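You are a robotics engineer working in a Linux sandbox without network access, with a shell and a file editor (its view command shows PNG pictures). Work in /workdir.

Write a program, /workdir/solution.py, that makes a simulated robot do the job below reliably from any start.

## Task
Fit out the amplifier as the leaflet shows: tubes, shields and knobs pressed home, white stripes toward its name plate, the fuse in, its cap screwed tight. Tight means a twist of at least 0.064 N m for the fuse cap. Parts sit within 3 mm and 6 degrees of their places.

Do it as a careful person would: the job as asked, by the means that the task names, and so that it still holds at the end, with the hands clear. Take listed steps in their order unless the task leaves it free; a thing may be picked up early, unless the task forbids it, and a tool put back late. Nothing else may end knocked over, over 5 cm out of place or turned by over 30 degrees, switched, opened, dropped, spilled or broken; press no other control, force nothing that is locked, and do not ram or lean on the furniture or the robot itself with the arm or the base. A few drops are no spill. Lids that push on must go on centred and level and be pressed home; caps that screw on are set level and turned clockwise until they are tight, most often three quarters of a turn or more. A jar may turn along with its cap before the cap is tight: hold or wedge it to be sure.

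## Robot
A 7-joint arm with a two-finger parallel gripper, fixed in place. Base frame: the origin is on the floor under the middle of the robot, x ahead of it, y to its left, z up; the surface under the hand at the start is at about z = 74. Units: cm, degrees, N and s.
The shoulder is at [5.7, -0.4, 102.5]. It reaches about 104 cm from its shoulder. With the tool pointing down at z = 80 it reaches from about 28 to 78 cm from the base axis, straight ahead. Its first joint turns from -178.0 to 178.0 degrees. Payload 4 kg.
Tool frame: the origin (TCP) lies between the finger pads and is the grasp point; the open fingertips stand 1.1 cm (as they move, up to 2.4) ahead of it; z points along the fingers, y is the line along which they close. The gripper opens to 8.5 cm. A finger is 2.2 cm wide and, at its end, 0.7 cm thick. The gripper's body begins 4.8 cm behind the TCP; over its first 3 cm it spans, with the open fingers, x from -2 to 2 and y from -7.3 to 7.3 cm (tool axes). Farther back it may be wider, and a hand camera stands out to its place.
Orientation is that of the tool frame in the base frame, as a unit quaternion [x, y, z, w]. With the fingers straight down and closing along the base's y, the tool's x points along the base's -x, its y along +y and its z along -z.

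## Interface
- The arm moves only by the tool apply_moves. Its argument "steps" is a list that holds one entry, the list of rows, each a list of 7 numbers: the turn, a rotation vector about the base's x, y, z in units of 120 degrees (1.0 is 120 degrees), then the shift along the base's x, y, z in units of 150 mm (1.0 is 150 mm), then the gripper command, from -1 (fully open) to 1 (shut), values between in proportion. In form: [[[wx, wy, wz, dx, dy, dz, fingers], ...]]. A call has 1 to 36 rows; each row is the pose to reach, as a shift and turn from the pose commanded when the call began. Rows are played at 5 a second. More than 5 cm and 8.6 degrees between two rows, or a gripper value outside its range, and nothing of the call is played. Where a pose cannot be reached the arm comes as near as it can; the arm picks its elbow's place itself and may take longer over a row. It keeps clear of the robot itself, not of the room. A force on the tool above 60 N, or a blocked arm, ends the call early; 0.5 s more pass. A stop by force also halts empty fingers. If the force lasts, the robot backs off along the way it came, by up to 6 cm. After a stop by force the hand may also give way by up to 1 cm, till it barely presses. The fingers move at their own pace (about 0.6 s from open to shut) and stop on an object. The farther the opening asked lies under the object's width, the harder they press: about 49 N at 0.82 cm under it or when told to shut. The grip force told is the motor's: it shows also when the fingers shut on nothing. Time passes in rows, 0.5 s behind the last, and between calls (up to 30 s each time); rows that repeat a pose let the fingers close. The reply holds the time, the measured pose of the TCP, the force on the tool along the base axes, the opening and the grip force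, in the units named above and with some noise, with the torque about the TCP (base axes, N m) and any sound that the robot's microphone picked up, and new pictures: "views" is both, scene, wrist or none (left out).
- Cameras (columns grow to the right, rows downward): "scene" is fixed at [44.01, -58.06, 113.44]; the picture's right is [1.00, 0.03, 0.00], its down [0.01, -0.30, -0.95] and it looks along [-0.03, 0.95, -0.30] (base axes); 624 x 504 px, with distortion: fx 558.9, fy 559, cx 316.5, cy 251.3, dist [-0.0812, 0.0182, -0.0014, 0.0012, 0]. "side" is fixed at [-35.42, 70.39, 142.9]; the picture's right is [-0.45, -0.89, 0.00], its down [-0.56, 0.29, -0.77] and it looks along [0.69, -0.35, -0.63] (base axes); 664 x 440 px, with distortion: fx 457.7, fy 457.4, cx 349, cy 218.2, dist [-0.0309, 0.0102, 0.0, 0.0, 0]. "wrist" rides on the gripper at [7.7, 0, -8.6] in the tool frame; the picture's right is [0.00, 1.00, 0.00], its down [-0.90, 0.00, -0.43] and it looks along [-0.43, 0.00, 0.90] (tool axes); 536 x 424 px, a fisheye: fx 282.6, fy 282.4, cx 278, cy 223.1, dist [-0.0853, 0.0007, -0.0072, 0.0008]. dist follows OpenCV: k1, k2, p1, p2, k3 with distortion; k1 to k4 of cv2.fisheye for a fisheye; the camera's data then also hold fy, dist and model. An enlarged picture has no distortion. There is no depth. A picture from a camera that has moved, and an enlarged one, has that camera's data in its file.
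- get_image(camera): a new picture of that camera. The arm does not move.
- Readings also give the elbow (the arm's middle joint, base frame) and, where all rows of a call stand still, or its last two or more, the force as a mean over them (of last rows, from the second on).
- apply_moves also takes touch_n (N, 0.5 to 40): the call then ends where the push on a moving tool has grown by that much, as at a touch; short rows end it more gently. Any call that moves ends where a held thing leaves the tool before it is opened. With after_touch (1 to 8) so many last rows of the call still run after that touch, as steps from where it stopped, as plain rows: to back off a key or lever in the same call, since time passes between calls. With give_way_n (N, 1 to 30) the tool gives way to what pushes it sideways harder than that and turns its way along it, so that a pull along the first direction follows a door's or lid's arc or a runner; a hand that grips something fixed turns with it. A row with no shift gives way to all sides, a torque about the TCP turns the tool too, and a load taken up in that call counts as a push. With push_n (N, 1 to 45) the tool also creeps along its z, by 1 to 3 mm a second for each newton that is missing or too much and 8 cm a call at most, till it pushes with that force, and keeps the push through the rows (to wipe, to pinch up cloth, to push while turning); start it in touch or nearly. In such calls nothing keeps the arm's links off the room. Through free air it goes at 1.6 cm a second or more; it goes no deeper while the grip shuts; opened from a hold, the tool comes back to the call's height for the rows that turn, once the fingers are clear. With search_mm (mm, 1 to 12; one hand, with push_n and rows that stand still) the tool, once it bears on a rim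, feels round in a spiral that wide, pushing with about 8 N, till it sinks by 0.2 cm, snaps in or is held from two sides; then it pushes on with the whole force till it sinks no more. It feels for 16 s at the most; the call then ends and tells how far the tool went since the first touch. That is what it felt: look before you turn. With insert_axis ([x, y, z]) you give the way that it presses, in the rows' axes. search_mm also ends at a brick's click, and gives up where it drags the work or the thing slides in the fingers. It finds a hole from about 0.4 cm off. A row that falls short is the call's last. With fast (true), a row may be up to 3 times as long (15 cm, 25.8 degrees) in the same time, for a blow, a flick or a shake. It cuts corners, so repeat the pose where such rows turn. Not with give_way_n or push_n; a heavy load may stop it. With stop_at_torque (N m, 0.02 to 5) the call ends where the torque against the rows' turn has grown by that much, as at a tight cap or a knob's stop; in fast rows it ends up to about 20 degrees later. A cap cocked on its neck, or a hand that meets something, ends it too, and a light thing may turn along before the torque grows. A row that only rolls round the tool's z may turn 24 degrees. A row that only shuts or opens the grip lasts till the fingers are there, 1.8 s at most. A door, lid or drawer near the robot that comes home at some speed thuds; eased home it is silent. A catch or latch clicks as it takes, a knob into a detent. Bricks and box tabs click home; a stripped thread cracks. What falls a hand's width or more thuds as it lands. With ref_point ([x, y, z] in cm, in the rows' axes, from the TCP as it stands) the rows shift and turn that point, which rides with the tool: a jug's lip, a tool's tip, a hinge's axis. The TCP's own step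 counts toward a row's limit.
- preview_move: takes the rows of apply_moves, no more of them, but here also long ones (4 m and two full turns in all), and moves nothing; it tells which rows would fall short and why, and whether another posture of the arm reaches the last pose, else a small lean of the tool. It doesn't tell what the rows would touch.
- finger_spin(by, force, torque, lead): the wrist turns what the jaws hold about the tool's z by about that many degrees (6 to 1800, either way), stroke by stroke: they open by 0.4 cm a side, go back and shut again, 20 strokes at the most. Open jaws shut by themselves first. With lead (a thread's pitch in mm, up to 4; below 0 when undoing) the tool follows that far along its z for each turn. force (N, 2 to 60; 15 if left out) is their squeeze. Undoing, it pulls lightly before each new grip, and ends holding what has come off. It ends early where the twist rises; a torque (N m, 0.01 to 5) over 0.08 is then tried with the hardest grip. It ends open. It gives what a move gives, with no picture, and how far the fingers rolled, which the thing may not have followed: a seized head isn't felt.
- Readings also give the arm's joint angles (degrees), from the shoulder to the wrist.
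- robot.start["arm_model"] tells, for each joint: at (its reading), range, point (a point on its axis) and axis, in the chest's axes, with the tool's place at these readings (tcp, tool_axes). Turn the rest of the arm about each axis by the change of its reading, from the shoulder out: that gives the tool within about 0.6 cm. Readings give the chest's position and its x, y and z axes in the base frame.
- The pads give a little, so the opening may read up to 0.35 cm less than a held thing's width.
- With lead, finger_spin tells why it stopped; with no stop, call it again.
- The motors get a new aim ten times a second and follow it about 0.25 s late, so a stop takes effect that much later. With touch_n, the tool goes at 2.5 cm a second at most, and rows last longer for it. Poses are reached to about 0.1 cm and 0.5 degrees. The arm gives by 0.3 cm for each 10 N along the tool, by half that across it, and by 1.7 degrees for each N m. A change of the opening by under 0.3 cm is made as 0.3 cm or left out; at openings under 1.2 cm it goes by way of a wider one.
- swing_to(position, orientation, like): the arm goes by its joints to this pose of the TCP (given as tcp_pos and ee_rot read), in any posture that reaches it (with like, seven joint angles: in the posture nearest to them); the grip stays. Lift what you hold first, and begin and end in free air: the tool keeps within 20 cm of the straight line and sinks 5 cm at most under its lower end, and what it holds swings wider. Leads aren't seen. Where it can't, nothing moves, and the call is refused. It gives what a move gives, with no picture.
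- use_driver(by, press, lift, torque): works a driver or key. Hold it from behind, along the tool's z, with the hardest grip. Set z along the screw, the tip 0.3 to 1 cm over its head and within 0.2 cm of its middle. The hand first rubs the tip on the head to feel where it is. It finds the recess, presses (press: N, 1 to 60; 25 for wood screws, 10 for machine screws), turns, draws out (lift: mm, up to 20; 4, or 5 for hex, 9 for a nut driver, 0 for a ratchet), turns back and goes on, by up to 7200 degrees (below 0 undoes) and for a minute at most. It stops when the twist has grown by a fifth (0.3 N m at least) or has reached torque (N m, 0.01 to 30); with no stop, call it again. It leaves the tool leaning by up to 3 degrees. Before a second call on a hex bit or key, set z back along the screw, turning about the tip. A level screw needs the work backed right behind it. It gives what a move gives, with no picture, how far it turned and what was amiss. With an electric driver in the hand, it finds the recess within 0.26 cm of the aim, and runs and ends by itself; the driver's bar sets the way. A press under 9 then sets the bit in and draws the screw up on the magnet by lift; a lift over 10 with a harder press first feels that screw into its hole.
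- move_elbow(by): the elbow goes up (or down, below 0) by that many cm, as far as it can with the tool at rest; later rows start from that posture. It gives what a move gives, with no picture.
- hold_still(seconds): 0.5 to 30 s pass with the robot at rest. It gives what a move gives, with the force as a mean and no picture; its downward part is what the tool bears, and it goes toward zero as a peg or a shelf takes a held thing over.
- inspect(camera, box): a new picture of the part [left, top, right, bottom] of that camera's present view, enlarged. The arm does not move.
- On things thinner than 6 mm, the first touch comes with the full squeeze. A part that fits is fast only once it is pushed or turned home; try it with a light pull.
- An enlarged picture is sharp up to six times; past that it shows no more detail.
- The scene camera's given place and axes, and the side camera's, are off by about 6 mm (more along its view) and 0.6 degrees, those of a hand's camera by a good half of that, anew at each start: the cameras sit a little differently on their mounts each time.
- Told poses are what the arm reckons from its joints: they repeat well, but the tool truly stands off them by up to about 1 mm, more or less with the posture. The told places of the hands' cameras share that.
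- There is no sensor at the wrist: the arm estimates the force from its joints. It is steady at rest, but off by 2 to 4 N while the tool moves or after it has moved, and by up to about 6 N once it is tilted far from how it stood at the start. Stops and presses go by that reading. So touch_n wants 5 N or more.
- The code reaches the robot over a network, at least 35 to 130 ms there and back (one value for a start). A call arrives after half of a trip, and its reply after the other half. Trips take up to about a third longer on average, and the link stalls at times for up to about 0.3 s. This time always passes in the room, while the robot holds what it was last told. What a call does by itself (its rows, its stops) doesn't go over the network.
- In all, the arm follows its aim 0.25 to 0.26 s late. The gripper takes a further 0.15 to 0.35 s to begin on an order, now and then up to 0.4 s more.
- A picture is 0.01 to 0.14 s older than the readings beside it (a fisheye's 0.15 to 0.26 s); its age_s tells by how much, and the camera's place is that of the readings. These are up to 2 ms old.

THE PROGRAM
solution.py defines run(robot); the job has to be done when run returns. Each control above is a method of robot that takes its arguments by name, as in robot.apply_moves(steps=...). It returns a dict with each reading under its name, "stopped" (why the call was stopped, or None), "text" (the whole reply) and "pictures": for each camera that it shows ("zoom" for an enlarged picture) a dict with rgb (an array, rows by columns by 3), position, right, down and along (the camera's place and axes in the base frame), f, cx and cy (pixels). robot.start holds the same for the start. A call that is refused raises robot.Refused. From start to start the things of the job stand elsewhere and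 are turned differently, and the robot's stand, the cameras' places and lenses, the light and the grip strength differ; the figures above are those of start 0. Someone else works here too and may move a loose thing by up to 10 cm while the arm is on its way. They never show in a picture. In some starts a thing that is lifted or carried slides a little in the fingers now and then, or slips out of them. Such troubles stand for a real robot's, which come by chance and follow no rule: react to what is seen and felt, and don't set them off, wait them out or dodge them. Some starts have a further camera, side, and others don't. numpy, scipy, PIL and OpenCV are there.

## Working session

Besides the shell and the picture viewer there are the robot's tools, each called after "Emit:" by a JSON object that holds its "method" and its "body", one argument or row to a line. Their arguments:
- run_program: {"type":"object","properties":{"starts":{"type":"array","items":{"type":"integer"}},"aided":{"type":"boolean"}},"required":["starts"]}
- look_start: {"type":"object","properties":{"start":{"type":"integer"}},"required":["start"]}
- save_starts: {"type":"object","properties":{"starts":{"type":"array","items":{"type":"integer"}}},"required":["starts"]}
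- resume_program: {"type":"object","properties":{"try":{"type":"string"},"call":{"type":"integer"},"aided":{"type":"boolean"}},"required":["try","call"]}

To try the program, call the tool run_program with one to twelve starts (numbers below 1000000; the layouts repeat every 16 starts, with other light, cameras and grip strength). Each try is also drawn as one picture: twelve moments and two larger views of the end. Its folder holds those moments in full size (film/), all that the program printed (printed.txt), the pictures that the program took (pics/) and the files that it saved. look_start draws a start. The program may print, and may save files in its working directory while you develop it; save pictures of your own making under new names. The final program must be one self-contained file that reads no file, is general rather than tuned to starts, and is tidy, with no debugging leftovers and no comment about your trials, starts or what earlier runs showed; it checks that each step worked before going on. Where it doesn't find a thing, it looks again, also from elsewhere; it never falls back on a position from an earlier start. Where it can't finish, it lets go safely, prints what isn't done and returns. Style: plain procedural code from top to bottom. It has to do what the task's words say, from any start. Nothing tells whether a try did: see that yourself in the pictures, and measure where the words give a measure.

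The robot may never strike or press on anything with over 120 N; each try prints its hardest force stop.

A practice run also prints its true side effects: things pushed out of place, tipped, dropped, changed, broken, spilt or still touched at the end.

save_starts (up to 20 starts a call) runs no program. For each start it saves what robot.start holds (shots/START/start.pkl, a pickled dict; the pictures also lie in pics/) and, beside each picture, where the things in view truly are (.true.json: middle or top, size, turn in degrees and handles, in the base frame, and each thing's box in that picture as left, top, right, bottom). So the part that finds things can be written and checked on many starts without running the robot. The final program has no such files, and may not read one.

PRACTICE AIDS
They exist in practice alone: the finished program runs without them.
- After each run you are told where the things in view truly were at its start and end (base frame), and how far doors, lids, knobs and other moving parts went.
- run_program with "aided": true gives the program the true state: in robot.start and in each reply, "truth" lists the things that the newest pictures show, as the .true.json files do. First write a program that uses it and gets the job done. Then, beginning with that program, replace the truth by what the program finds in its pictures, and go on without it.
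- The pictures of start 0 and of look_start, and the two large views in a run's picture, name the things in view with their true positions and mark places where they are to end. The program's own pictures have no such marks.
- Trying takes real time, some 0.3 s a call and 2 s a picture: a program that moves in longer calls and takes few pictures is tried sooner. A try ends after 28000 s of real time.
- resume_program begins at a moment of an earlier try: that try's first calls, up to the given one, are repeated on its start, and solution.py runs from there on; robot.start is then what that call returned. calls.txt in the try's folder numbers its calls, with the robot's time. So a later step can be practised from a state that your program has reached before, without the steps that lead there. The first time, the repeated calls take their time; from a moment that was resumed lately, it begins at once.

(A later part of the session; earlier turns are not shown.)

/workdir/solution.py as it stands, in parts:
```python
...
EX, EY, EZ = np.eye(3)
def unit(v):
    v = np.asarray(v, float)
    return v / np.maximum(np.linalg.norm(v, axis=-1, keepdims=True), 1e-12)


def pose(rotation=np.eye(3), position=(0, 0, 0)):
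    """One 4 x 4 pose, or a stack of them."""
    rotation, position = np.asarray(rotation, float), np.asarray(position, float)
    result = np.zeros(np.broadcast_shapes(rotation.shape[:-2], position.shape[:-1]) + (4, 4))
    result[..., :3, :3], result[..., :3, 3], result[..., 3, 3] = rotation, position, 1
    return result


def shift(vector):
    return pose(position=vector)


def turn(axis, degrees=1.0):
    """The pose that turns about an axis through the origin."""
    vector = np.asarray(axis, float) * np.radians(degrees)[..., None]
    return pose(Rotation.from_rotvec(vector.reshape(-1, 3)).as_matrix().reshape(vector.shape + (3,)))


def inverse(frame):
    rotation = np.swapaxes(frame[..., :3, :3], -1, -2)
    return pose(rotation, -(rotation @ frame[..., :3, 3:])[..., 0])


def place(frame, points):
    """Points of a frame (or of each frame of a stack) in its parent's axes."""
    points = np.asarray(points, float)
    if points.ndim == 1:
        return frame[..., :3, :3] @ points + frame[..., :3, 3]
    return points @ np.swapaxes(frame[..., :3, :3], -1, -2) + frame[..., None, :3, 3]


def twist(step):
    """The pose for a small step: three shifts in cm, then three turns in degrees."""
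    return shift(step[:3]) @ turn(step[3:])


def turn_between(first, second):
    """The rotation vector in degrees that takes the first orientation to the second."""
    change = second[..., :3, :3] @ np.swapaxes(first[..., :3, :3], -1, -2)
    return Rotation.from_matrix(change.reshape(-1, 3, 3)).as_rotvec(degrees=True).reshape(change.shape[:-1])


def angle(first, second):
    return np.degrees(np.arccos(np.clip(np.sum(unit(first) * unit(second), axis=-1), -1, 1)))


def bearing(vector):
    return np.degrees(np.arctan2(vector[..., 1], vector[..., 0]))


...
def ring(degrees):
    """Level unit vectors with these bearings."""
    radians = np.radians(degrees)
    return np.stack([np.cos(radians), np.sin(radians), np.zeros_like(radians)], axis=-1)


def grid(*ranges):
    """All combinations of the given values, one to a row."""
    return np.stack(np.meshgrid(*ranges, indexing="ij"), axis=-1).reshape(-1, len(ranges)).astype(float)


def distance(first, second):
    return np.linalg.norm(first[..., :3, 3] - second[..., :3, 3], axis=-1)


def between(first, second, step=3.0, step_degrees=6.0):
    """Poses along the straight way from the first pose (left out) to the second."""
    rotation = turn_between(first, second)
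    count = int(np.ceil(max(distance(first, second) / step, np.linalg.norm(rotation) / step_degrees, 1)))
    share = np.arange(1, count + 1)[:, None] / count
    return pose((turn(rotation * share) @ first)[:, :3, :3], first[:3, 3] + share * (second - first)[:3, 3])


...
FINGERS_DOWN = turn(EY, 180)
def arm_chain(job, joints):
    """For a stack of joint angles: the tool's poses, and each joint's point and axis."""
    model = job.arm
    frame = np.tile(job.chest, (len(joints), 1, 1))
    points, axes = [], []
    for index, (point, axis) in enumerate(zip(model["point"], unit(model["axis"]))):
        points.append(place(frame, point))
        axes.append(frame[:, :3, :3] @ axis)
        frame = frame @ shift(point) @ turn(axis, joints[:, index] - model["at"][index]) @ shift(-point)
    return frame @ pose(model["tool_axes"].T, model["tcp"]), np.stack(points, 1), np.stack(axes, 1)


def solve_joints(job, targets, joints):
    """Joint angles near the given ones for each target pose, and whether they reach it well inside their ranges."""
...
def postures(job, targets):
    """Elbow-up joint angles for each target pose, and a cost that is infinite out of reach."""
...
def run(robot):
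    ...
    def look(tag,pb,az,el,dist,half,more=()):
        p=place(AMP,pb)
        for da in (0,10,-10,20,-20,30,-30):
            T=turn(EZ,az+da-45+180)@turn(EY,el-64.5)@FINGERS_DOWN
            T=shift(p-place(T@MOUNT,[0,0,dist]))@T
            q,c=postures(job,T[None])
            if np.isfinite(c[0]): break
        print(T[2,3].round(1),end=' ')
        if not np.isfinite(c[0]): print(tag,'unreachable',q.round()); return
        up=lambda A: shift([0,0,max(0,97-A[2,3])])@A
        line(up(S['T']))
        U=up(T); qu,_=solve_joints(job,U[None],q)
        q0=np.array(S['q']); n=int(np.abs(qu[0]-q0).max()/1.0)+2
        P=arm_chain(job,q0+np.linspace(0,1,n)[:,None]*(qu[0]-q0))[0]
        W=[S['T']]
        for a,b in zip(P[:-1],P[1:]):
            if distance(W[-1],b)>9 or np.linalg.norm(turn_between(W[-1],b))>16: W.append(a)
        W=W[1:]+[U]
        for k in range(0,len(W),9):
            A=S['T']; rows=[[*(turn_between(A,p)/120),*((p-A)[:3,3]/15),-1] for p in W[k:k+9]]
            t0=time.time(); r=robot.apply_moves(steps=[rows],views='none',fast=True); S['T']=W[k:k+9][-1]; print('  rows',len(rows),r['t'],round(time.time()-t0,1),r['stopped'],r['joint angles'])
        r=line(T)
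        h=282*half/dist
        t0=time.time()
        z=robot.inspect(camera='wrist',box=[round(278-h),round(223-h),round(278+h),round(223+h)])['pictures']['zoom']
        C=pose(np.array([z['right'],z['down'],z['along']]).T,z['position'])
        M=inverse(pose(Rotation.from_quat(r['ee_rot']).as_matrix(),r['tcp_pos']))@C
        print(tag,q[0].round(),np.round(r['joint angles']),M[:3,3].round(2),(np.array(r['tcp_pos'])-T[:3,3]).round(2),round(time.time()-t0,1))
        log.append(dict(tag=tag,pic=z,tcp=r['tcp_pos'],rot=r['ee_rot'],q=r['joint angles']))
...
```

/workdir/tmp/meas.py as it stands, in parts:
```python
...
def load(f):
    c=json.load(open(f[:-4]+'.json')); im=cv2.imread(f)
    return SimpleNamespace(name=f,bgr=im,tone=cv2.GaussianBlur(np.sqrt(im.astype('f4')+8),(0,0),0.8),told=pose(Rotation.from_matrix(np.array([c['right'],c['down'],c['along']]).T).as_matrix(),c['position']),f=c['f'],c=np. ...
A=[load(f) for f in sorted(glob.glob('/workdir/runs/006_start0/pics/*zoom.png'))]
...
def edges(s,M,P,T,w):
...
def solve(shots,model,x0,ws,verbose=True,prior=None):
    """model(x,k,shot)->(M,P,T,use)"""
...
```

View /workdir/tmp/a.png

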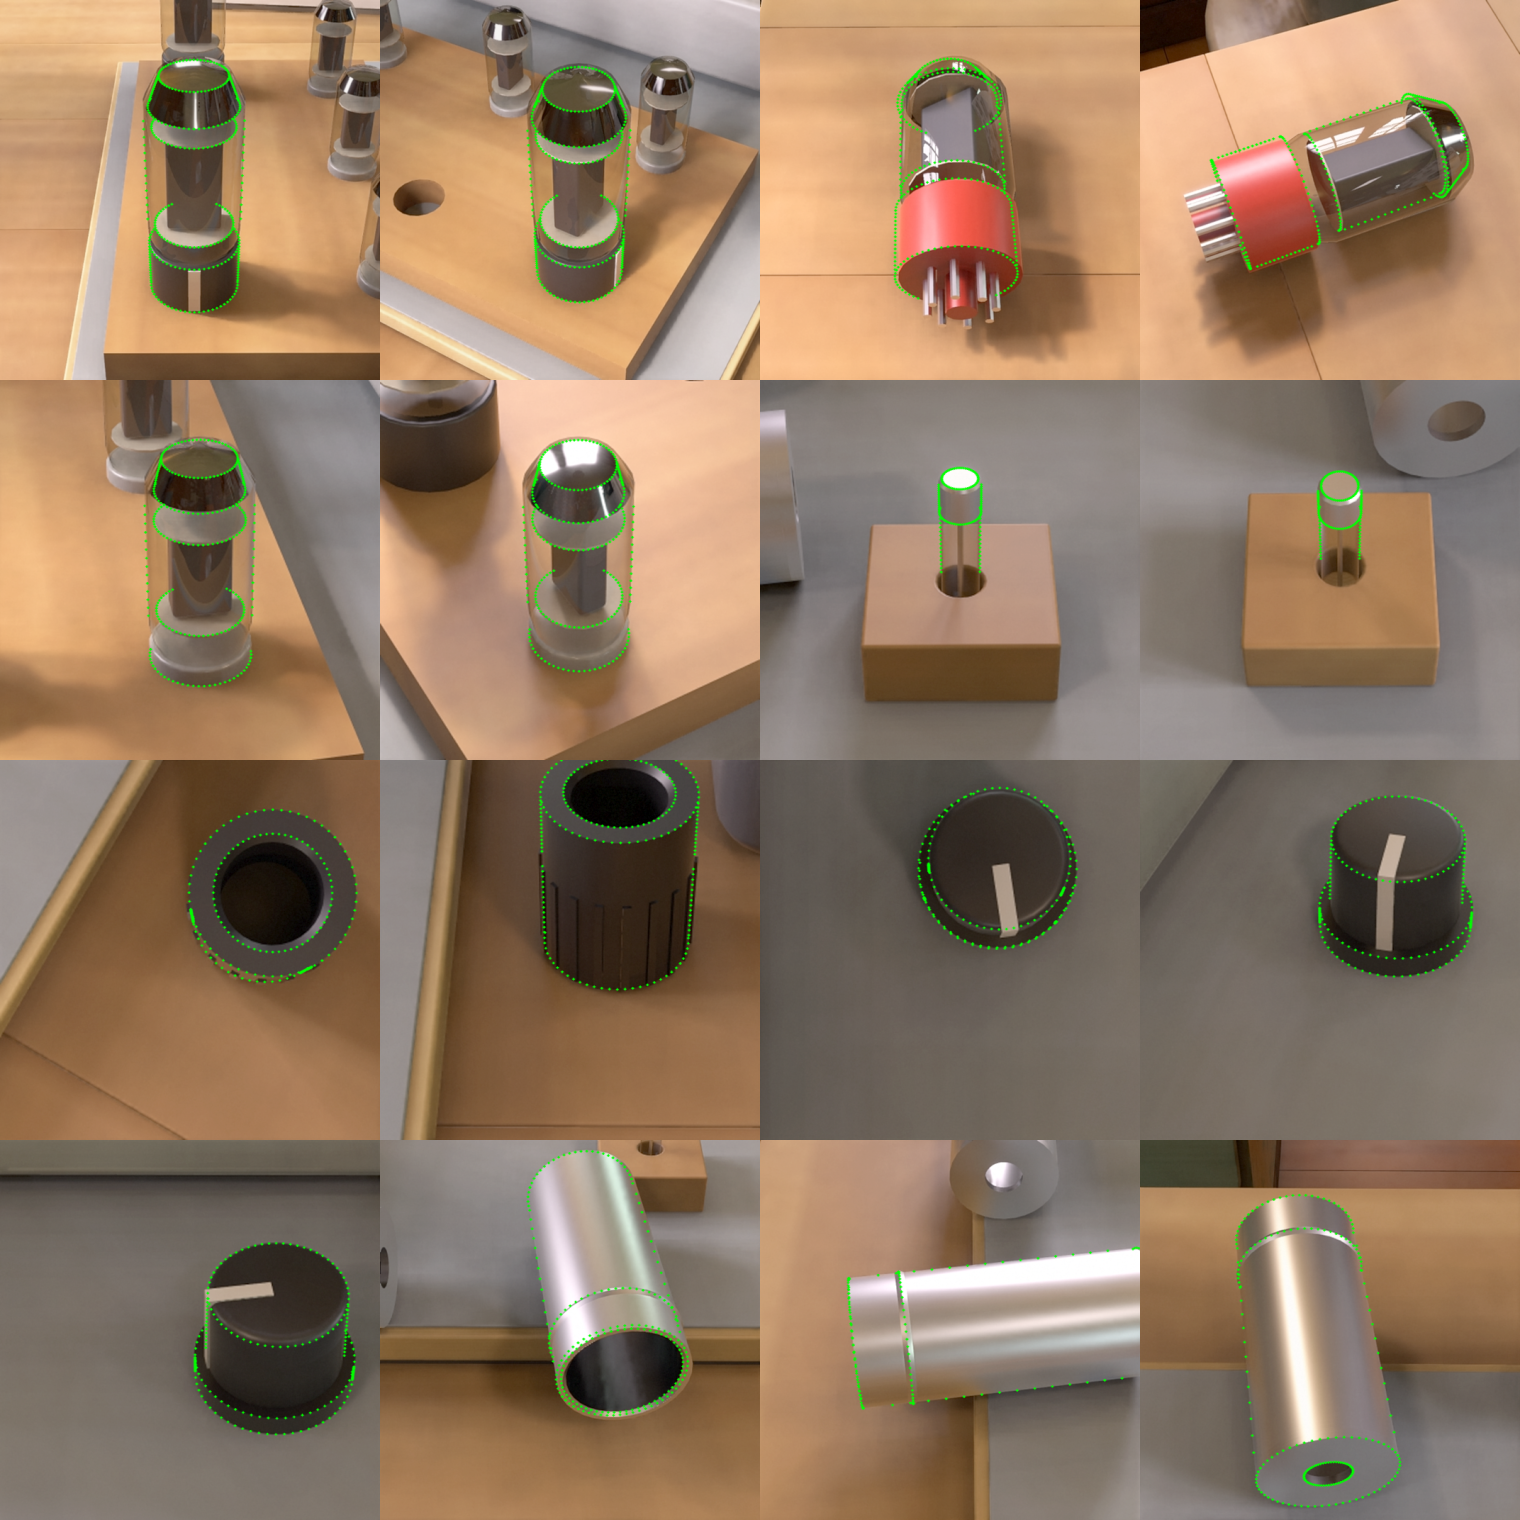

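```bash
cd /workdir
cat > src/00_head.py <<'E'
"""Fits out the tube amplifier in the order of its leaflet.

The hand camera finds the amplifier and is calibrated on its sockets. Every part is found by fitting its
outline to pictures, stood upright first if it lies, taken from above, measured in the hand, pressed or
screwed home, and checked in place. Lengths are in cm, angles in degrees, poses are 4 x 4 matrices.
"""
from types import SimpleNamespace

import cv2
import numpy as np
from scipy import ndimage
from scipy.spatial.transform import Rotation


class Trouble(Exception):
    """A step did not work out; the message says how."""


E
cat > src/30_shapes.py <<'E'
# ---------------------------------------------------------------- the things and their sizes

# The amplifier's frame lies on the floor under the middle of the chassis; the name plate faces its -y.
TABLE_TOP, BOARD_TOP, BLOCK_TOP, RACK_TOP, CHASSIS_TOP = 74.0, 75.2, 76.4, 76.6, 80.2
BIG_SOCKETS = [(x, 5.5, 81.4) for x in (-5.2, 0.0, 5.2)]
SMALL_SOCKETS = [(x, -1.8, 81.1) for x in (-5.5, 0.0, 5.5)]
FUSE_HOLDER = (-12.45, -5.0, 82.0)
SHAFTS = [(7.0, -7.2, 81.75), (13.5, -7.2, 81.75)]
BIG_HOLES = [(-31.5, y, RACK_TOP) for y in (-7.5, 0.0, 7.5)]
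SMALL_HOLES = [(-24.5, y, RACK_TOP) for y in (-7.5, 0.0, 7.5)]
FUSE_HOLES = [(31.5, -7.5, BLOCK_TOP)]
LEAFLET_SIZE, LEAFLET_SLOPE = (42.0, 29.7), 62.0
BASKET_SIZE = (31.0, 25.0, 9.0)


def round_shape(hull, solid=None, glass=(), cores=(), marks=(), paint=(), **more):
    """A thing that is round about its z axis, made of pieces (foot, head, radius at foot, radius at head).

    hull: the room it takes; solid: pieces that show their rims and sides; glass: pieces that show their
    sides only; cores: pieces that only hide others; marks: further circles (height, radius); paint: pieces
    with their colour. A stripe faces the thing's -y.
    """
    solid = hull if solid is None else solid
    rims = {rim for foot, head, lower, upper in solid for rim in ((foot, lower), (head, upper))[head - foot < 0.1:]}
    return SimpleNamespace(hull=hull, opaque=np.array([*solid, *cores]), rims=np.array(sorted(rims | set(marks))),
                           sides=[piece for piece in (*solid, *glass) if piece[1] - piece[0] > 0.1], paint=paint,
                           length=hull[-1][1], radius=max(max(piece[2:]) for piece in hull), **more)


def big_tube(length, upper_disc, getter, colour):
    base = (1.0, 2.98, 1.58, 1.58)
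    return round_shape(
        hull=[(0, 1.0, 0.98, 0.98), (1.0, length - 0.7, 1.6, 1.6), (length - 0.7, length, 1.25, 1.25)],
        solid=[base, (3.65, 3.73, 1.355, 1.355), (upper_disc - 0.08, upper_disc, 1.355, 1.355), getter],
        glass=[(3.5, getter[0], 1.6, 1.6)], cores=[(0, 1.0, 0.9, 0.9), (3.73, upper_disc, 0.7, 0.7)],
        paint=[(base, colour)], width=3.2, grip=(3.4, length - 1.3), holes=BIG_HOLES, sink=1.0, stripe=(1.15, 2.75))


SHAPES = {
    "rectifier": big_tube(8.1, 6.78, (6.9, 7.68, 1.47, 1.08), "red"),
    "power tube": big_tube(9.9, 7.59, (8.33, 9.37, 1.445, 1.08), "black"),
    "small tube": round_shape(
        hull=[(0, 0.7, 0.65, 0.65), (0.7, 5.6, 1.05, 1.05)],
        solid=[(0.7, 1.1, 1.05, 1.05), (1.77, 1.85, 0.89, 0.89), (3.92, 4.0, 0.89, 0.89), (4.68, 5.36, 0.9, 0.72)],
        glass=[(1.4, 4.68, 1.05, 1.05)], cores=[(0, 0.7, 0.6, 0.6), (1.85, 4.0, 0.5, 0.5)],
        width=2.1, grip=(1.4, 4.7), holes=SMALL_HOLES, sink=0.7, stripe=None),
    "shield": round_shape(
        hull=[(0, 6.4, 1.44, 1.44)], marks=[(0, 1.3), (1.1, 1.47), (6.4, 0.49)],
        paint=[((0, 6.4, 1.44, 1.44), "metal")], width=2.88, grip=(1.3, 6.4), holes=[], sink=0.0, stripe=None),
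    "fuse": round_shape(
        hull=[(0, 3.2, 0.32, 0.32)], solid=[(0, 0.6, 0.315, 0.315), (2.6, 3.2, 0.315, 0.315)],
        glass=[(0.6, 2.6, 0.3, 0.3)], width=0.63, grip=(0.0, 3.2), holes=FUSE_HOLES, sink=1.2, stripe=None),
    "fuse cap": round_shape(
        hull=[(0, 3.0, 1.15, 1.15)], marks=[(0, 0.81), (3.0, 0.85)],
        paint=[((0, 3.0, 1.15, 1.15), "black"), ((3.0, 3.01, 0.7, 0.1), "yellow"), ((-0.01, 0, 0.1, 1.0), "black")],
        width=2.3, grip=(0.3, 3.0), holes=[], sink=0.0, stripe=None),
    "knob": round_shape(
        hull=[(0, 0.4, 1.24, 1.24), (0.4, 1.83, 1.07, 1.04)],
        paint=[((0.4, 1.83, 1.07, 1.04), "black"), ((1.83, 1.84, 1.0, 0.1), "black"), ((-0.01, 0, 0.1, 1.1), "black")],
        width=2.12, grip=(0.5, 1.8), holes=[], sink=0.0, stripe=(0.5, 1.75)),
}

# Fittings have their origin at their top.
BIG_SOCKET = round_shape(hull=[(-1.2, 0, 1.653, 1.653)], marks=[(0, 1.06)])
SMALL_SOCKET = round_shape(hull=[(-0.9, 0, 1.223, 1.223)], marks=[(0, 0.73)])
HOLDER = round_shape(hull=[(-1.8, -1.4, 1.1, 1.1), (-1.4, 0, 0.68, 0.68)], marks=[(0, 0.46)])
SHAFT = round_shape(hull=[(-1.55, -1.35, 0.6, 0.6), (-1.35, 0, 0.3, 0.3)], solid=[(-1.35, -0.25, 0.295, 0.295)])
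FITTINGS = ([(BIG_SOCKET, spot) for spot in BIG_SOCKETS] + [(SMALL_SOCKET, spot) for spot in SMALL_SOCKETS]
            + [(HOLDER, FUSE_HOLDER)] + [(SHAFT, spot) for spot in SHAFTS])

# The hand camera's place on the tool, as its readings give it.
CAMERA_MOUNT = pose(np.array([[0, 1, 0], [-0.9026, 0, -0.4305], [-0.4305, 0, 0.9026]]).T, (7.7, 0, -8.63))
FULL_OPENING = 8.5


E
cat > src/35_world.py <<'E'
# ---------------------------------------------------------------- obstacles

def box(frame, *spans):
    """An obstacle (pose of its middle, half sizes, whether it is round) from its spans along x, y and z."""
    low, high = np.sort(np.array(spans, float)).T
    return frame @ shift((low + high) / 2), (high - low) / 2, False


def drum(frame, radius, heights):
    return box(frame, (-radius, radius), (-radius, radius), heights)[:2] + (True,)


def hull_drums(shape, frame):
    return [drum(frame, max(lower, upper), (foot, head)) for foot, head, lower, upper in shape.hull]


def surfaces(job):
    """The table and what lies flat on it: all that a part can rest on."""
    amp = job.amp
    return [box(amp, (-200, 200), (-200, 200), (0, TABLE_TOP)), box(amp, (-36, 36), (-14, 14), (TABLE_TOP, BOARD_TOP)),
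            box(amp, (-34.5, -22), (-11, 11), (TABLE_TOP, RACK_TOP)), box(amp, (-17, 17), (-10, 10), (TABLE_TOP, CHASSIS_TOP)),
            box(amp, (30, 33), (-9, -6), (TABLE_TOP, BLOCK_TOP))]


def fixed_things(job):
    found = surfaces(job) + job.bystanders
    for side in (-1, 1):
        found.append(box(job.amp, (9.3 * side, 16.1 * side), (3.7, 7.7), (CHASSIS_TOP, 87.2)))
        found.append(box(job.amp, (9.8 * side, 15.6 * side), (2.2, 9.2), (CHASSIS_TOP, 86.8)))
    for shape, spot in FITTINGS:
        found += hull_drums(shape, job.amp @ shift(spot))
    return found


def obstacles(job, without=()):
    """All that is known to be in the room, apart from the given parts and the one in the hand."""
    column = [drum(shift(place(job.chest, job.arm["point"][0]) * [1, 1, 0]), 9.0, (0, 110))]
    if job.amp is None:
        return column + job.bystanders
    found = column + fixed_things(job)
    for part in job.parts:
        if part is not job.held and not any(part is other for other in without):
            found += hull_drums(part.shape, part.pose)
    return found


def clearance(things, points, margins=0.0, cap=3.0):
    """For each row of points (rows x points x 3), the least room left between its points and the things."""
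    flat = points.reshape(-1, 3).astype(np.float32)
    margins = np.broadcast_to(margins, points.shape[:-1]).ravel()
    room = np.full(len(flat), cap, np.float32)
    for frame, half, is_round in things:
        extent = np.abs(frame[:3, :3]) @ half + cap
        near = np.flatnonzero(flat[:, 2] - margins < frame[2, 3] + extent[2])
        for axis in (0, 1):
            near = near[np.abs(flat[near, axis] - frame[axis, 3]) - margins[near] < extent[axis]]
        local = np.abs(place(inverse(frame), flat[near]))
        if is_round:
            local, half = np.column_stack([np.hypot(local[:, 0], local[:, 1]), local[:, 2]]), half[1:]
        beyond = local - half
        gap = np.linalg.norm(np.maximum(beyond, 0), axis=1) + np.minimum(beyond.max(axis=1), 0)
        room[near] = np.minimum(room[near], gap - margins[near])
    return room.reshape(points.shape[:-1]).min(axis=-1)


def ray_spans(things, starts, rays, shrink=0.0):
    """Where each ray enters and leaves each thing, in lengths of the ray (things x rays); a miss leaves first."""
    frames = inverse(np.array([thing[0] for thing in things]))
    half = np.array([thing[1] for thing in things])[:, None] - shrink
    is_round = np.array([thing[2] for thing in things])
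    starts = place(frames, np.broadcast_to(starts, rays.shape))
    rays = rays @ np.swapaxes(frames[:, :3, :3], 1, 2) + 1e-9
    middle, reach = -starts / rays, half / np.abs(rays)
    flat_starts, flat_rays = starts[is_round, :, :2], rays[is_round, :, :2]
    pace = np.sum(flat_rays ** 2, axis=-1)
    closest = -np.sum(flat_starts * flat_rays, axis=-1) / pace
    inside = (half[is_round, :, 0] ** 2 - np.sum((flat_starts + closest[..., None] * flat_rays) ** 2, axis=-1)) / pace
    middle[is_round, :, :2] = closest[..., None]
    reach[is_round, :, :2] = (np.sign(inside) * np.sqrt(np.abs(inside)))[..., None]
    return (middle - reach).max(axis=-1), (middle + reach).min(axis=-1)


def out_of_sight(things, points, eye):
    enter, leave = ray_spans(things, points, eye - points, shrink=0.06)
    return np.any((enter < leave) & (leave > 0) & (enter < 1), axis=0)


def surface_height(job, points):
    """The height of the surface under each point."""
    above = np.reshape(points, (-1, 3)) * [1, 1, 0] + 120 * EZ
    enter, leave = ray_spans(surfaces(job), above, np.tile(-EZ, (len(above), 1)))
    return 120 - np.where(enter < leave, enter, 120).min(axis=0).reshape(np.shape(points)[:-1])


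def fingertip_reach(opening):
    """How far the fingertips stand ahead of the TCP at this opening."""
    return np.sqrt(5.75 ** 2 - (opening / 2 - 0.57) ** 2) - 3.3


def hand_boxes(opening, tool=np.eye(4)):
    """The fingers from their tips back (four boxes each), then the palm and what is mounted on the hand."""
    tip, inner = fingertip_reach(opening), opening / 2
    found = []
    for width, outer, heights in ((1.1, inner + 0.75, (tip - 0.8, tip)), (1.1, inner + 1.35, (tip - 4.2, tip - 0.7)),
                                  (1.5, inner + 3.2, (tip - 5.6, tip - 4.1)), (1.95, inner / 2 + 5.3, (-8.6, tip - 5.6))):
        found += [box(tool, (-width, width), (side * inner, side * outer), heights) for side in (-1, 1)]
    return found + [box(tool, (-2, 2), (-2, 2), (-9, -4.8)), box(tool, (-5.3, -3), (-1.7, 1.7), (-11.8, -8.1)),
                    box(tool, (6.5, 9.8), (-1.3, 1.3), (-11.4, -8.3)), box(tool, (3, 7.8), (-4.5, 4.5), (-16.4, -14.1))]


def hand_points(opening):
    """Points all over the hand and wrist in the tool's frame, and the room that each needs."""
    points, margins = [], []
    for index, (frame, half, _) in enumerate(hand_boxes(opening)):
        spacing, margin = (0.56, 0.0) if index < 2 else (0.75, 0.1) if index < 4 else (1.5, 0.4)
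        lattice = grid(*[np.linspace(-1, 1, int(np.ceil(2 * size / spacing)) + 1) for size in half])
        lattice = lattice[np.abs(lattice).max(axis=1) == 1]
        points.append(place(frame, lattice * half))
        margins.append(np.full(len(lattice), margin))
    points.append(np.outer([-11.5, -14, -17, -20, -24, -28, -31], EZ))
    margins.append([4.6, 4.6, 4.8, 5.0, 5.5, 6.0, 7.0])
    return np.vstack(points), np.concatenate(margins)


def hull_points(shape):
    """Points all over a part, in its own frame."""
    return np.vstack([ring(np.arange(0, 360, 30)) * max(lower, upper) + height * EZ
                      for foot, head, lower, upper in shape.hull
                      for height in np.linspace(foot, head, int(head - foot) + 2)])


def hand_clearance(job, tools, opening, things):
    """The room round the hand, with the part that it holds, at each of the tool's poses."""
    points, margins = hand_points(opening)
    if job.held:
        carried = place(job.in_hand, hull_points(job.held.shape))
        points, margins = np.vstack([points, carried]), np.concatenate([margins, np.zeros(len(carried))])
    return clearance(things, place(tools, points), margins)


E
cat > src/40_motion.py <<'E'
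# ---------------------------------------------------------------- moving

def tool_pose(job):
    return pose(Rotation.from_quat(job.reading["ee_rot"]).as_matrix(), job.reading["tcp_pos"])


def note(job, reading, aim=None):
    """Keeps a reading, and the pose that the arm now aims at: where it stands, unless it got to the given one."""
    job.reading = reading
    tool = tool_pose(job)
    arrived = (aim is not None and not reading["stopped"] and distance(aim, tool) < 0.25
               and np.linalg.norm(turn_between(aim, tool)) < 1.2)
    job.aim = aim if arrived else tool
    return arrived


def play(job, poses, opening=None, **options):
    """Moves the tool through the poses, one to a row; tells whether it got to the last."""
    job.opening = job.opening if opening is None else opening
    fingers = float(np.clip(1 - 2 * job.opening / FULL_OPENING, -1, 1))
    while len(poses):
        count = min(36, int(np.argmax(np.append(np.linalg.norm(turn_between(job.aim, poses), axis=1) > 110, True))))
        now, poses = poses[:count], poses[count:]
        rows = np.column_stack([turn_between(job.aim, now) / 120, (now - job.aim)[:, :3, 3] / 15, np.full(count, fingers)])
        reading = job.robot.apply_moves(steps=[rows.tolist()], views="none", **options)
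        if not note(job, reading, now[-1]):
            return False
    return True


def glide(job, *targets, step=3.5, **options):
    """Moves the tool along straight lines through the targets."""
    corners = [job.aim, *targets]
    return play(job, np.concatenate([between(first, second, step, 2.2 * step)
                                     for first, second in zip(corners, corners[1:])]), **options)


def set_fingers(job, opening):
    play(job, job.aim[None], opening)


def swing(job, target, joints):
    """Goes to the target by the arm's joints, in two halves if the whole is refused."""
    quaternion = Rotation.from_matrix(target[:3, :3]).as_quat()
    try:
        return note(job, job.robot.swing_to(position=target[:3, 3].tolist(), orientation=quaternion.tolist(),
                                            like=joints.tolist()), target)
    except job.robot.Refused:
        start = np.array(job.reading["joint angles"])
        if np.abs(joints - start).max() < 30:
            return glide(job, target)
        halfway = (start + joints) / 2
        return swing(job, arm_chain(job, halfway[None])[0][0], halfway) and swing(job, target, joints)


def raised(job, tool, joints, height):
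    """The pose that much higher, drawn toward the robot as far as its reach needs, with its joint angles."""
    inward = unit((place(job.chest, job.arm["point"][1]) - tool[:3, 3]) * [1, 1, 0])
    poses = shift(height * (EZ + np.outer([0, 0.3, 0.6, 1.0], inward))) @ tool
    solved, reached = solve_joints(job, poses, joints)
    return (poses[np.argmax(reached)], solved[np.argmax(reached)]) if reached.any() else (tool, joints)


def plan_way(job, target, joints):
    """The lowest way to the target with room all along it: straight up, across, and straight down.

    Returns the two upper corners, and the joint angles to swing to between them (None: go straight).
    """
    things = obstacles(job)
    opening = job.reading["finger_gap"]
    start = np.array(job.reading["joint angles"])
    ends = hand_clearance(job, np.array([job.aim, target]), opening, things)
    best = (-np.inf, None)
    for level in sorted({min(job.aim[2, 3], target[2, 3]), max(job.aim[2, 3], target[2, 3]), *range(84, 116, 4)}):
        if level < min(job.aim[2, 3], target[2, 3]):
            continue
        first, first_joints = raised(job, job.aim, start, max(level - job.aim[2, 3], 0))
        last, last_joints = raised(job, target, joints, max(level - target[2, 3], 0))
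        change = np.abs(last_joints - first_joints).max()
        straight = change < 35 and abs(first_joints[2]) < 20
        if straight:
            across = between(first, last, 1.5, 4)
        else:
            across = arm_chain(job, np.linspace(first_joints, last_joints, int(change / 2.5) + 2))[0]
        legs = [between(job.aim, first, 1.0), across, between(last, target, 1.0)]
        wanted = [min(1.0, ends[0] - 0.1), min(1.0, *ends) - 0.1 if straight else 1.8, min(1.0, ends[1] - 0.1)]
        spare = min(hand_clearance(job, leg, opening, things).min() - room for leg, room in zip(legs, wanted))
        if spare > best[0]:
            best = (spare, (first, last, None if straight else last_joints))
        if spare >= 0:
            break
    if best[0] < -0.9:
        raise Trouble("no free way for the hand")
    return best[1]


def travel(job, target):
    """Takes the tool to the target, clear of all that is known."""
    joints, strain = postures(job, target[None])
    if np.isinf(strain[0]):
        raise Trouble("a pose is out of reach")
    for _ in range(3):
        first, last, swing_joints = plan_way(job, target, joints[0])
        if swing_joints is None:
            arrived = glide(job, *[corner for corner in (first, last)
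                                   if min(distance(corner, job.aim), distance(corner, target)) > 0.01], target)
        else:
            arrived = ((distance(job.aim, first) < 0.01 or glide(job, first)) and swing(job, last, swing_joints)
                       and (distance(last, target) < 0.01 or glide(job, target)))
        if arrived:
            return
        if job.reading["stopped"]:
            raise Trouble(f"the arm stopped on its way ({job.reading['stopped']})")
    raise Trouble("the arm fell short of a pose")


E
cat > src/50_vision.py <<'E'
# ---------------------------------------------------------------- pictures

def read_picture(job, picture):
    """A picture of the hand camera with its told pose and its edge field."""
    rgb = picture["rgb"].astype(np.float32)
    tone = cv2.GaussianBlur(np.sqrt(rgb + 8), (0, 0), 0.9)
    across, down = (cv2.Sobel(tone, cv2.CV_32F, *order, scale=1 / 8) for order in ((1, 0), (0, 1)))
    power = np.sum(across ** 2 + down ** 2, axis=2)
    faint = max(3.0 * np.sqrt(np.percentile(power, 35)), 0.07)
    field = np.dstack([np.sum(across ** 2 - down ** 2, axis=2), 2 * np.sum(across * down, axis=2)])
    axes = Rotation.from_matrix(np.array([picture[name] for name in ("right", "down", "along")]).T).as_matrix()
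    return SimpleNamespace(rgb=rgb, tone=tone, faint=faint, fields={0: field / (power + faint ** 2)[..., None]},
                           told=pose(axes, picture["position"]), opening=job.reading["finger_gap"],
                           focus=np.array([picture["f"], picture.get("fy", picture["f"])]),
                           centre=np.array([picture["cx"], picture["cy"]]), fisheye=picture.get("dist"))


def camera_pose(job, shot):
    return shot.told @ job.camera_error


def shot_tool(shot):
    """Where the tool stood when the picture was taken."""
    return shot.told @ inverse(CAMERA_MOUNT)


def project(shot, points):
    """Pixels of points given in the camera's axes."""
    if shot.fisheye is None:
        return points[..., :2] / np.maximum(points[..., 2:], 0.1) * shot.focus + shot.centre
    slant = np.arctan2(np.linalg.norm(points[..., :2], axis=-1), points[..., 2])
    bent = slant * np.polyval([*shot.fisheye[::-1], 1], slant ** 2)
    return unit(points[..., :2]) * bent[..., None] * shot.focus + shot.centre


def sample(image, pixels):
    """The image's values at these pixels (any array of them); zero outside it."""
    flat = np.ascontiguousarray(pixels, np.float32).reshape(-1, 2)
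    padded = np.zeros((len(flat) // 1024 + 1, 1024, 2), np.float32)
    padded.reshape(-1, 2)[:len(flat)] = flat
    values = cv2.remap(image, padded, None, cv2.INTER_LINEAR)
    return values.reshape((-1,) + image.shape[2:])[:len(flat)].reshape(pixels.shape[:-1] + image.shape[2:])


def in_picture(shot, pixels):
    return np.all((pixels > 3) & (pixels < np.array(shot.rgb.shape[1::-1]) - 4), axis=-1)


def snap(job, point, size):
    """An enlarged picture of the hand camera that shows a ball of this radius round the point."""
    local = place(inverse(job.aim @ CAMERA_MOUNT @ job.camera_error), point)
    rim = local + size * unit(np.cross(local, ring(np.arange(0, 360, 45))))
    pixels = project(job.lens, rim)
    middle, half = (pixels.max(0) + pixels.min(0)) / 2, np.maximum(np.ptp(pixels, axis=0) / 2, 42)
    limit = np.array(job.lens.rgb.shape[1::-1])
    corners = np.concatenate([np.clip(middle - half, 0, limit - 40), np.clip(middle + half, 40, limit)])
    reply = job.robot.inspect(camera="wrist", box=[int(round(value)) for value in corners])
    return read_picture(job, reply["pictures"]["zoom"])


def view_candidates(job, point, reach):
    """Tool poses that have the point in the free part of the hand camera's view, and the ways to their cameras."""
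    outward = bearing(point - place(job.chest, job.arm["point"][1]))
    leans = np.vstack([[0, 0], grid(outward + np.arange(0, 360, 60), [16, 32])])
    tools = (turn(ring(leans[:, 0] + 90), -leans[:, 1])[:, None]
             @ turn(EZ, outward + 180 + np.arange(-150, 151, 30)) @ FINGERS_DOWN).reshape(-1, 4, 4)
    tools = np.concatenate([tools, pose(job.aim[:3, :3])[None]])
    sights = unit(np.array([[0, -0.1, 1], [0, -0.45, 1], [-0.38, -0.25, 1], [0.38, -0.25, 1]]))
    tools, sights = np.repeat(tools, len(sights), axis=0), np.tile(sights, (len(tools), 1))
    cameras = tools @ CAMERA_MOUNT
    ways = -(cameras[:, :3, :3] @ sights[..., None])[..., 0]
    return shift(point + reach * ways - cameras[:, :3, 3]) @ tools, ways


def look_at(job, point, size, reach, wanted=EZ, earlier=(), without=(), eagerness=1.0):
    """Goes where the hand camera sees the point, from near the wanted side and not as in the earlier shots."""
    tools, ways = view_candidates(job, point, reach)
    joints, cost = postures(job, tools)
    cost = cost + eagerness * angle(ways, wanted) / 20 + np.abs(joints - job.reading["joint angles"]).max(axis=1) / 70
    for shot in earlier:
        cost += np.maximum(34 - angle(ways, shot.told[:3, 3] - point), 0) / 4
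    things, screens = obstacles(job), obstacles(job, without)
    probes = point + np.vstack([[0, 0, 0.3], ring(np.arange(0, 360, 60)) * min(0.4 * size, 1.5) + 0.3 * EZ])
    order = np.argsort(cost)[:min(np.isfinite(cost).sum(), 200)]
    cost[order] += [6 * out_of_sight(screens, probes, point + reach * way).mean() for way in ways[order]]
    for index in order[np.argsort(cost[order])]:
        if hand_clearance(job, tools[index:index + 1], job.reading["finger_gap"], things)[0] > 2.0:
            travel(job, tools[index])
            return snap(job, point, size)
    if reach > 40:
        raise Trouble("no place to look from")
    return look_at(job, point, size, reach + 6, wanted, earlier, without, eagerness)


# ---------------------------------------------------------------- fitting outlines to pictures

def self_hidden(shape, points, eye):
    """Which points the shape's own opaque pieces hide from the eye, all in the shape's frame."""
    foot, head, lower, upper = shape.opaque.T[:, :, None]
    rays = eye - points
    ends = (np.stack([foot + 0.01, head - 0.01]) - points[:, 2]) / (rays[:, 2] + 1e-9)
    enter, leave = np.maximum(ends.min(axis=0), 0), np.minimum(ends.max(axis=0), 1)
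    closest = -np.sum(points[:, :2] * rays[:, :2], axis=1) / (np.sum(rays[:, :2] ** 2, axis=1) + 1e-9)
    spots = points + np.stack([enter, leave, np.clip(closest, enter, leave)])[..., None] * rays
    radius = lower + (upper - lower) * (spots[..., 2] - foot) / (head - foot)
    return np.any((enter < leave) & (np.hypot(spots[..., 0], spots[..., 1]) < radius - 0.02), axis=(0, 1))


def round_outline(shape, eye, spacing):
    """Points on the edges that a round shape shows to the eye, and the edges' directions there."""
    points, directions = [], []
    for height, radius in shape.rims:
        spokes = ring(np.linspace(0, 360, int(2 * np.pi * radius / spacing) + 4, endpoint=False))
        points.append(spokes * radius + height * EZ)
        directions.append(spokes[:, [1, 0, 2]] * [-1, 1, 0])
    for foot, head, lower, upper in shape.sides:
        taper = (upper - lower) / (head - foot)
        cosine = (lower + taper * (eye[2] - foot)) / max(np.hypot(eye[0], eye[1]), 1e-6)
        if abs(cosine) < 1:
            count = int((head - foot) * np.hypot(*unit(eye - foot * EZ)[:2]) / spacing) + 1
            heights = foot + (np.arange(count)[:, None] + 0.5) / count * (head - foot)
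            for spoke in ring(bearing(eye) + np.degrees(np.arccos(cosine)) * np.array([-1, 1])):
                points.append(spoke * (lower + taper * (heights - foot)) + heights * EZ)
                directions.append(np.tile(unit(spoke * taper + EZ), (count, 1)))
    points, directions = np.vstack(points), np.vstack(directions)
    shown = ~self_hidden(shape, points, eye)
    return points[shown], directions[shown]


def polygon_outline(corners, spacing):
    """Points along the sides of a closed polygon, and the sides' directions."""
    points, directions = [], []
    for start, end in zip(corners, np.roll(corners, -1, axis=0)):
        count = int(np.linalg.norm(end - start) / spacing) + 1
        points.append(start + (np.arange(count)[:, None] + 0.5) / count * (end - start))
        directions.append(np.tile(unit(end - start), (count, 1)))
    return np.vstack(points), np.vstack(directions)


def in_view(job, shot, points, screens):
    """Which points of the room lie in the picture, hidden neither by the screens nor by the fingers."""
    camera = camera_pose(job, shot)
    shown = in_picture(shot, project(shot, place(inverse(camera), points)))
    if shown.any():
        fingers = hand_boxes(shot.opening, shot_tool(shot))[:9]
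        fingers = [(frame, half + 0.1, is_round) for frame, half, is_round in fingers]
        shown[shown] = ~out_of_sight([*screens, *fingers], points[shown], camera[:3, 3])
    return shown


def drawn(shot, points, directions):
    """Pixels and edge normals of outline points given in the camera's axes."""
    pixels = project(shot, points)
    along = unit(project(shot, points + 0.01 * directions) - pixels)
    return pixels, along[..., ::-1] * [1, -1]


def edge_match(shot, pixels, normals, blur=0):
    """From -1 to 1 for each pixel: how clearly an edge with that normal passes within about blur pixels."""
    if blur not in shot.fields:
        shot.fields[blur] = cv2.GaussianBlur(shot.fields[0], (0, 0), blur)
    field = sample(shot.fields[blur], pixels)
    return field[..., 0] * (normals[..., 0] ** 2 - normals[..., 1] ** 2) + field[..., 1] * 2 * normals.prod(axis=-1)


def nearest_edges(shot, pixels, normals, width):
    """How far along each normal the most likely edge lies, within width pixels, and how clear it is."""
    steps = np.arange(-width - 1, width + 2)
    lines = pixels[:, None] + steps[:, None] * normals[:, None]
    sideways = 1.5 * normals[:, None, ::-1] * [1, -1]
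    profile = sum(sample(shot.tone, lines + side * sideways) for side in (-1, 0, 1)) / 3
    slope = np.linalg.norm(profile[:, 2:] - profile[:, :-2], axis=2) / 2
    before, here, after = slope[:, :-2], slope[:, 1:-1], slope[:, 2:]
    clear = here ** 2 / (here ** 2 + shot.faint ** 2) * (here >= before) * (here >= after)
    clear *= in_picture(shot, lines[:, :1]) & in_picture(shot, lines[:, -1:])
    best = (np.arange(len(pixels)), np.argmax(clear * here ** 0.3 * np.exp(-(steps[2:-2] / width) ** 2), axis=1))
    between_pixels = 0.5 * (before - after)[best] / np.minimum((before + after - 2 * here)[best], -1e-6)
    return steps[2:-2][best[1]] + np.clip(between_pixels, -1, 1), clear[best]


def fit_outline(shots, outline, placing, spread, reaches):
    """Finds the values that lay a model's outline on the pictures' edges.

    placing(values) gives the model's pose in each shot's camera, outline(shot, pose) its visible edge points;
    spread is how far each value is expected to stray from zero, reaches how far to seek edges, round by round.
    """
    spread = np.asarray(spread, float)
    values = np.zeros(len(spread))
    for reach in reaches:
        frames = placing(values)
        nudged = np.array([placing(values + 0.001 * row) for row in np.eye(len(spread))])
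        slopes, gaps, weights = [], [], []
        for index, (shot, frame) in enumerate(zip(shots, frames)):
            points, directions = outline(shot, frame)
            if len(points) < 5:
                continue
            seen = place(frame, points)
            scale = shot.focus[0] / np.median(seen[:, 2])
            pixels, normals = drawn(shot, seen, directions @ frame[:3, :3].T)
            offsets, clear = nearest_edges(shot, pixels, normals, max(3, int(reach * scale)))
            moved = project(shot, place(nudged[:, index], points)) - pixels
            slopes.append(np.sum(moved * normals, axis=2).T / 0.001 / scale)
            gaps.append(offsets / scale)
            weights.append(clear)
        if not slopes:
            break
        slopes, gaps, weights = np.vstack(slopes), np.concatenate(gaps), np.concatenate(weights)
        step = np.zeros(len(spread))
        for tolerance in reach * np.array([1.0, 0.6, 0.4, 0.3, 0.25]):
            trust = weights / (1 + ((gaps - slopes @ step) / tolerance) ** 2) ** 2 / (0.03 + 0.5 * reach) ** 2
            step = np.linalg.solve(slopes.T @ (trust[:, None] * slopes) + np.diag(spread ** -2),
                                   slopes.T @ (trust * gaps) - values / spread ** 2)
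        values = values + step
    return values


def outline_matches(shots, outline, frames):
    """The edge match of each visible outline point, for the model at these poses in the shots' cameras."""
    matches = [np.zeros(0)]
    for shot, frame in zip(shots, frames):
        points, directions = outline(shot, frame)
        if len(points):
            matches.append(edge_match(shot, *drawn(shot, place(frame, points), directions @ frame[:3, :3].T)))
    return np.concatenate(matches)


def visible_outline(job, edges, screens):
    """An outline for fit_outline from edges(eye), without what is hidden or outside the picture."""
    def outline(shot, frame):
        points, directions = edges(inverse(frame)[:3, 3])
        shown = in_view(job, shot, place(camera_pose(job, shot) @ frame, points), screens)
        return points[shown], directions[shown]
    return outline


def in_cameras(job, shots, frame):
    return np.array([inverse(camera_pose(job, shot)) @ frame for shot in shots])


E
cat > src/55_amplifier.py <<'E'
# ---------------------------------------------------------------- finding the amplifier

def socket_edges(eye):
    """The outer rims of the six sockets' tops, in the amplifier's frame."""
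    spokes = ring(np.arange(0, 360, 10))
    points = [spot + spokes * shape.radius for shape, spot in FITTINGS[:6]]
    return np.vstack(points), np.tile(np.cross(EZ, spokes), (6, 1))


def guess_amplifier(job, shot):
    """The likeliest poses of the amplifier in one wide picture, from the pattern of its sockets."""
    cell, count = 0.25, 400
    origin = shot.told[:3, 3] * [1, 1, 0] - cell * count / 2 * np.array([1, 1, 0])
    cells = origin + np.pad(grid(np.arange(count), np.arange(count)) * cell, ((0, 0), (0, 1)))
    to_camera = inverse(camera_pose(job, shot))
    roundness = {}
    for shape, spot in FITTINGS[0], FITTINGS[3]:
        total = 0
        for radius in shape.radius, shape.rims[:, 1].min():
            for spoke in ring(np.arange(0, 360, 30)):
                pixels, normals = drawn(shot, place(to_camera, cells + spoke * radius + spot[2] * EZ),
                                        to_camera[:3, :3] @ np.cross(EZ, spoke))
                total = total + edge_match(shot, pixels, normals, blur=0.7)
        roundness[shape.radius] = cv2.dilate(np.sqrt(np.maximum(total, 0)).reshape(count, count), np.ones((2, 2)))
    guesses = []
    for heading in range(0, 360, 3):
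        total = sum(np.roll(roundness[shape.radius], -np.round(place(turn(EZ, heading), spot)[:2] / cell).astype(int),
                            axis=(0, 1)) for shape, spot in FITTINGS[:6])
        guesses.append((total.max(), shift(cells[np.argmax(total)]) @ turn(EZ, heading)))
    return [frame for _, frame in sorted(guesses, key=lambda guess: -guess[0])[:4]]


def fit_amplifier(job, shots, frame, reaches, screens=()):
    """The amplifier's pose near the given one that suits the shots, and how well its sockets match there."""
    def placed(values):
        return frame @ twist([values[0], values[1], values[2], 0, 0, values[3]])

    outline = visible_outline(job, socket_edges, screens)
    frame = placed(fit_outline(shots, outline, lambda values: in_cameras(job, shots, placed(values)), [1, 1, 0.5, 3], reaches))
    matches = outline_matches(shots, outline, in_cameras(job, shots, frame))
    return frame, matches.sum() / max(len(matches), 100 * len(shots))


def calibrate(job, shots):
    """Fits how the hand camera truly sits, together with the amplifier's pose; tells how well the sockets match."""
    amp = job.amp.copy()
    amp[2, 3] = 0

    def placing(values):
        job.camera_error = twist(values[:6])
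        job.amp = amp @ twist([values[6], values[7], values[8], 0, 0, values[9]])
        return in_cameras(job, shots, job.amp)

    outline = visible_outline(job, socket_edges, [])
    values = fit_outline(shots, outline, placing, [0.4, 0.4, 0.5, 0.5, 0.5, 0.5, 1, 1, 0.03, 2],
                         [0.7, 0.6, 0.5, 0.35, 0.25, 0.15, 0.1, 0.08, 0.06])
    return outline_matches(shots, outline, placing(values)).mean()


def wide_views(job):
    """Wide pictures from where the hand stands, then from high above the table, all round the robot's front."""
    yield read_picture(job, job.robot.get_image(camera="wrist")["pictures"]["wrist"])
    shoulder = place(job.chest, job.arm["point"][1])
    here = bearing(job.aim[:3, 3] - shoulder)
    for heading in sorted(range(-90, 91, 30), key=lambda heading: abs(heading - here)):
        travel(job, shift(shoulder * [1, 1, 0] + 42 * ring(heading) + 108 * EZ) @ turn(EZ, heading + 180)
               @ turn(EY, 20) @ FINGERS_DOWN)
        yield read_picture(job, job.robot.get_image(camera="wrist")["pictures"]["wrist"])


def find_amplifier(job):
    """Finds the amplifier by its sockets, and calibrates the hand camera on them."""
    for shot in wide_views(job):
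        frame, match = max((fit_amplifier(job, [shot], guess, [0.6, 0.4, 0.3]) for guess in guess_amplifier(job, shot)),
                           key=lambda result: result[1])
        if match < 0.35:
            continue
        sockets = place(frame, [0, 2, 81.3])
        overview = look_at(job, sockets, 13, 36)
        frame, match = max((fit_amplifier(job, [overview], guess, [0.6, 0.4, 0.2]) for guess in guess_amplifier(job, overview)),
                           key=lambda result: result[1])
        if match < 0.45:
            continue
        unknown, job.amp, sockets = job.bystanders, frame, place(frame, [0, 2, 81.3])
        job.bystanders = [box(frame, (-80, 80), (20, 80), (0, 102)), box(frame, (-80, -19), (-40, 20), (0, 88)),
                          box(frame, (19, 80), (-40, 20), (0, 88))]
        outward = bearing(sockets - place(job.chest, job.arm["point"][1]))
        side = 1 if job.reading["joint angles"][6] > 0 else -1
        shots = [overview]
        for heading, height, reach in ((125, 45, 25), (70, 75, 22), (0, 55, 26), (-70, 45, 23), (-125, 70, 30)):
            way = ring(outward + side * heading) + np.tan(np.radians(height)) * EZ
            shots.append(look_at(job, sockets, 9, reach, way, eagerness=4))
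        if calibrate(job, shots) > 0.45:
            return
        job.amp, job.bystanders, job.camera_error = None, unknown, np.eye(4)
    raise Trouble("the amplifier was not found")


E
cat > src/90_main.py <<'E'
def start_job(robot):
    start = robot.start
    job = SimpleNamespace(robot=robot, arm={name: np.array(value, float) for name, value in start["arm_model"].items()},
                          chest=pose(np.array(start["chest axes"]).T, start["chest position"]), opening=FULL_OPENING,
                          camera_error=np.eye(4), amp=None, parts=[], held=None, in_hand=None,
                          bystanders=[box(np.eye(4), (-200, 200), (-200, 200), (0, 100.5))])
    note(job, start)
    job.lens = read_picture(job, start["pictures"]["wrist"])
    return job


E
cat > build.sh <<'E'
#!/bin/bash
# build.sh [extra dev files]  -> solution.py
cd /workdir; cat src/*.py "$@" > solution.py; python3 -m py_compile solution.py
E
chmod +x build.sh; ./build.sh; cat > tmp/t1.py <<'E'
import sys,pickle,json,time; sys.path.insert(0,'/workdir')
from solution import *
np.set_printoptions(precision=2,suppress=True,linewidth=200)
for i in range(16):
    s=pickle.load(open(f'/workdir/shots/{i}/start.pkl','rb'))
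    job=start_job(SimpleNamespace(start=s)); shot=job.lens; t=time.time()
    R=[fit_amplifier(job,[shot],g,[0.6,0.4,0.3]) for g in guess_amplifier(job,shot)]
    print(i,[(f[:3,3].round(1).tolist(),round(bearing(f[:3,0])),round(m,2)) for f,m in R[:3]],round(time.time()-t,1),round(shot.faint,2))
E
python3 tmp/t1.py | sed 's/np.float64//g'
```

```text
0 [([41.0, 31.8, -0.4], -45, (0.82)), ([41.0, 31.8, -0.4], -45, (0.82)), ([41.2, 31.8, -0.3], -47, (0.64))] 2.0 0.27
1 [([29.6, 42.7, 0.2], -45, (0.85)), ([29.6, 42.7, 0.2], -45, (0.85)), ([29.6, 42.7, 0.2], -45, (0.85))] 2.0 0.29
2 [([30.0, 43.1, -0.1], -45, (0.84)), ([30.0, 43.1, -0.1], -45, (0.84)), ([30.0, 43.1, -0.1], -45, (0.84))] 2.0 0.28
3 [([30.3, 43.0, 0.3], -45, (0.7)), ([30.3, 43.0, 0.3], -45, (0.7)), ([30.4, 43.0, 0.3], -45, (0.7))] 2.0 0.29
4 [([30.2, 42.8, -0.5], -45, (0.88)), ([30.2, 42.8, -0.5], -45, (0.88)), ([30.2, 42.8, -0.5], -45, (0.88))] 2.1 0.33
5 [([51.2, 8.8, 0.2], -90, (0.83)), ([51.2, 8.8, 0.2], -90, (0.82)), ([51.2, 8.8, 0.2], -90, (0.83))] 2.1 0.33
6 [([41.0, -1.6, -0.6], -90, (0.93)), ([41.0, -1.6, -0.6], -90, (0.93)), ([41.0, -1.6, -0.6], -90, (0.93))] 2.0 0.33
7 [([31.8, -40.8, 0.1], -135, (0.81)), ([31.9, -40.8, 0.1], -135, (0.81)), ([31.7, -40.5, 0.1], -131, (0.41))] 2.1 0.31
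8 [([30.0, 42.6, 0.0], -45, (0.61)), ([30.0, 42.6, 0.0], -45, (0.61)), ([30.0, 42.6, -0.0], -45, (0.61))] 2.2 0.41
9 [([46.5, -1.1, -0.2], -90, (0.55)), ([46.5, -1.0, -0.1], -89, (0.57)), ([46.6, -0.5, -0.0], -95, (0.33))] 2.2 0.4
10 [([40.3, 39.5, 0.0], -45, (0.91)), ([40.3, 39.5, 0.0], -45, (0.91)), ([40.3, 39.5, 0.0], -45, (0.91))] 2.1 0.26
11 [([45.8, 4.4, -0.0], -90, (0.49)), ([45.7, 4.3, -0.2], -86, (0.4)), ([46.0, 4.8, 0.0], -92, (0.38))] 2.1 0.32
12 [([46.0, 8.6, 0.2], -90, (0.67)), ([46.4, 8.8, -0.1], -86, (0.5)), ([46.0, 8.7, 0.2], -90, (0.67))] 2.0 0.28
13 [([41.0, 39.4, -0.6], -45, (0.7)), ([41.0, 39.4, -0.6], -45, (0.7)), ([41.0, 39.4, -0.6], -45, (0.7))] 2.0 0.31
14 [([36.7, 42.9, -0.1], -45, (0.69)), ([36.7, 42.9, -0.1], -45, (0.69)), ([37.2, 43.1, -0.2], -49, (0.42))] 2.0 0.27
15 [([30.4, 42.8, -0.1], -45, (0.8)), ([30.4, 42.8, -0.1], -45, (0.8)), ([30.6, 43.2, -0.1], -41, (0.39))] 2.1 0.4
```

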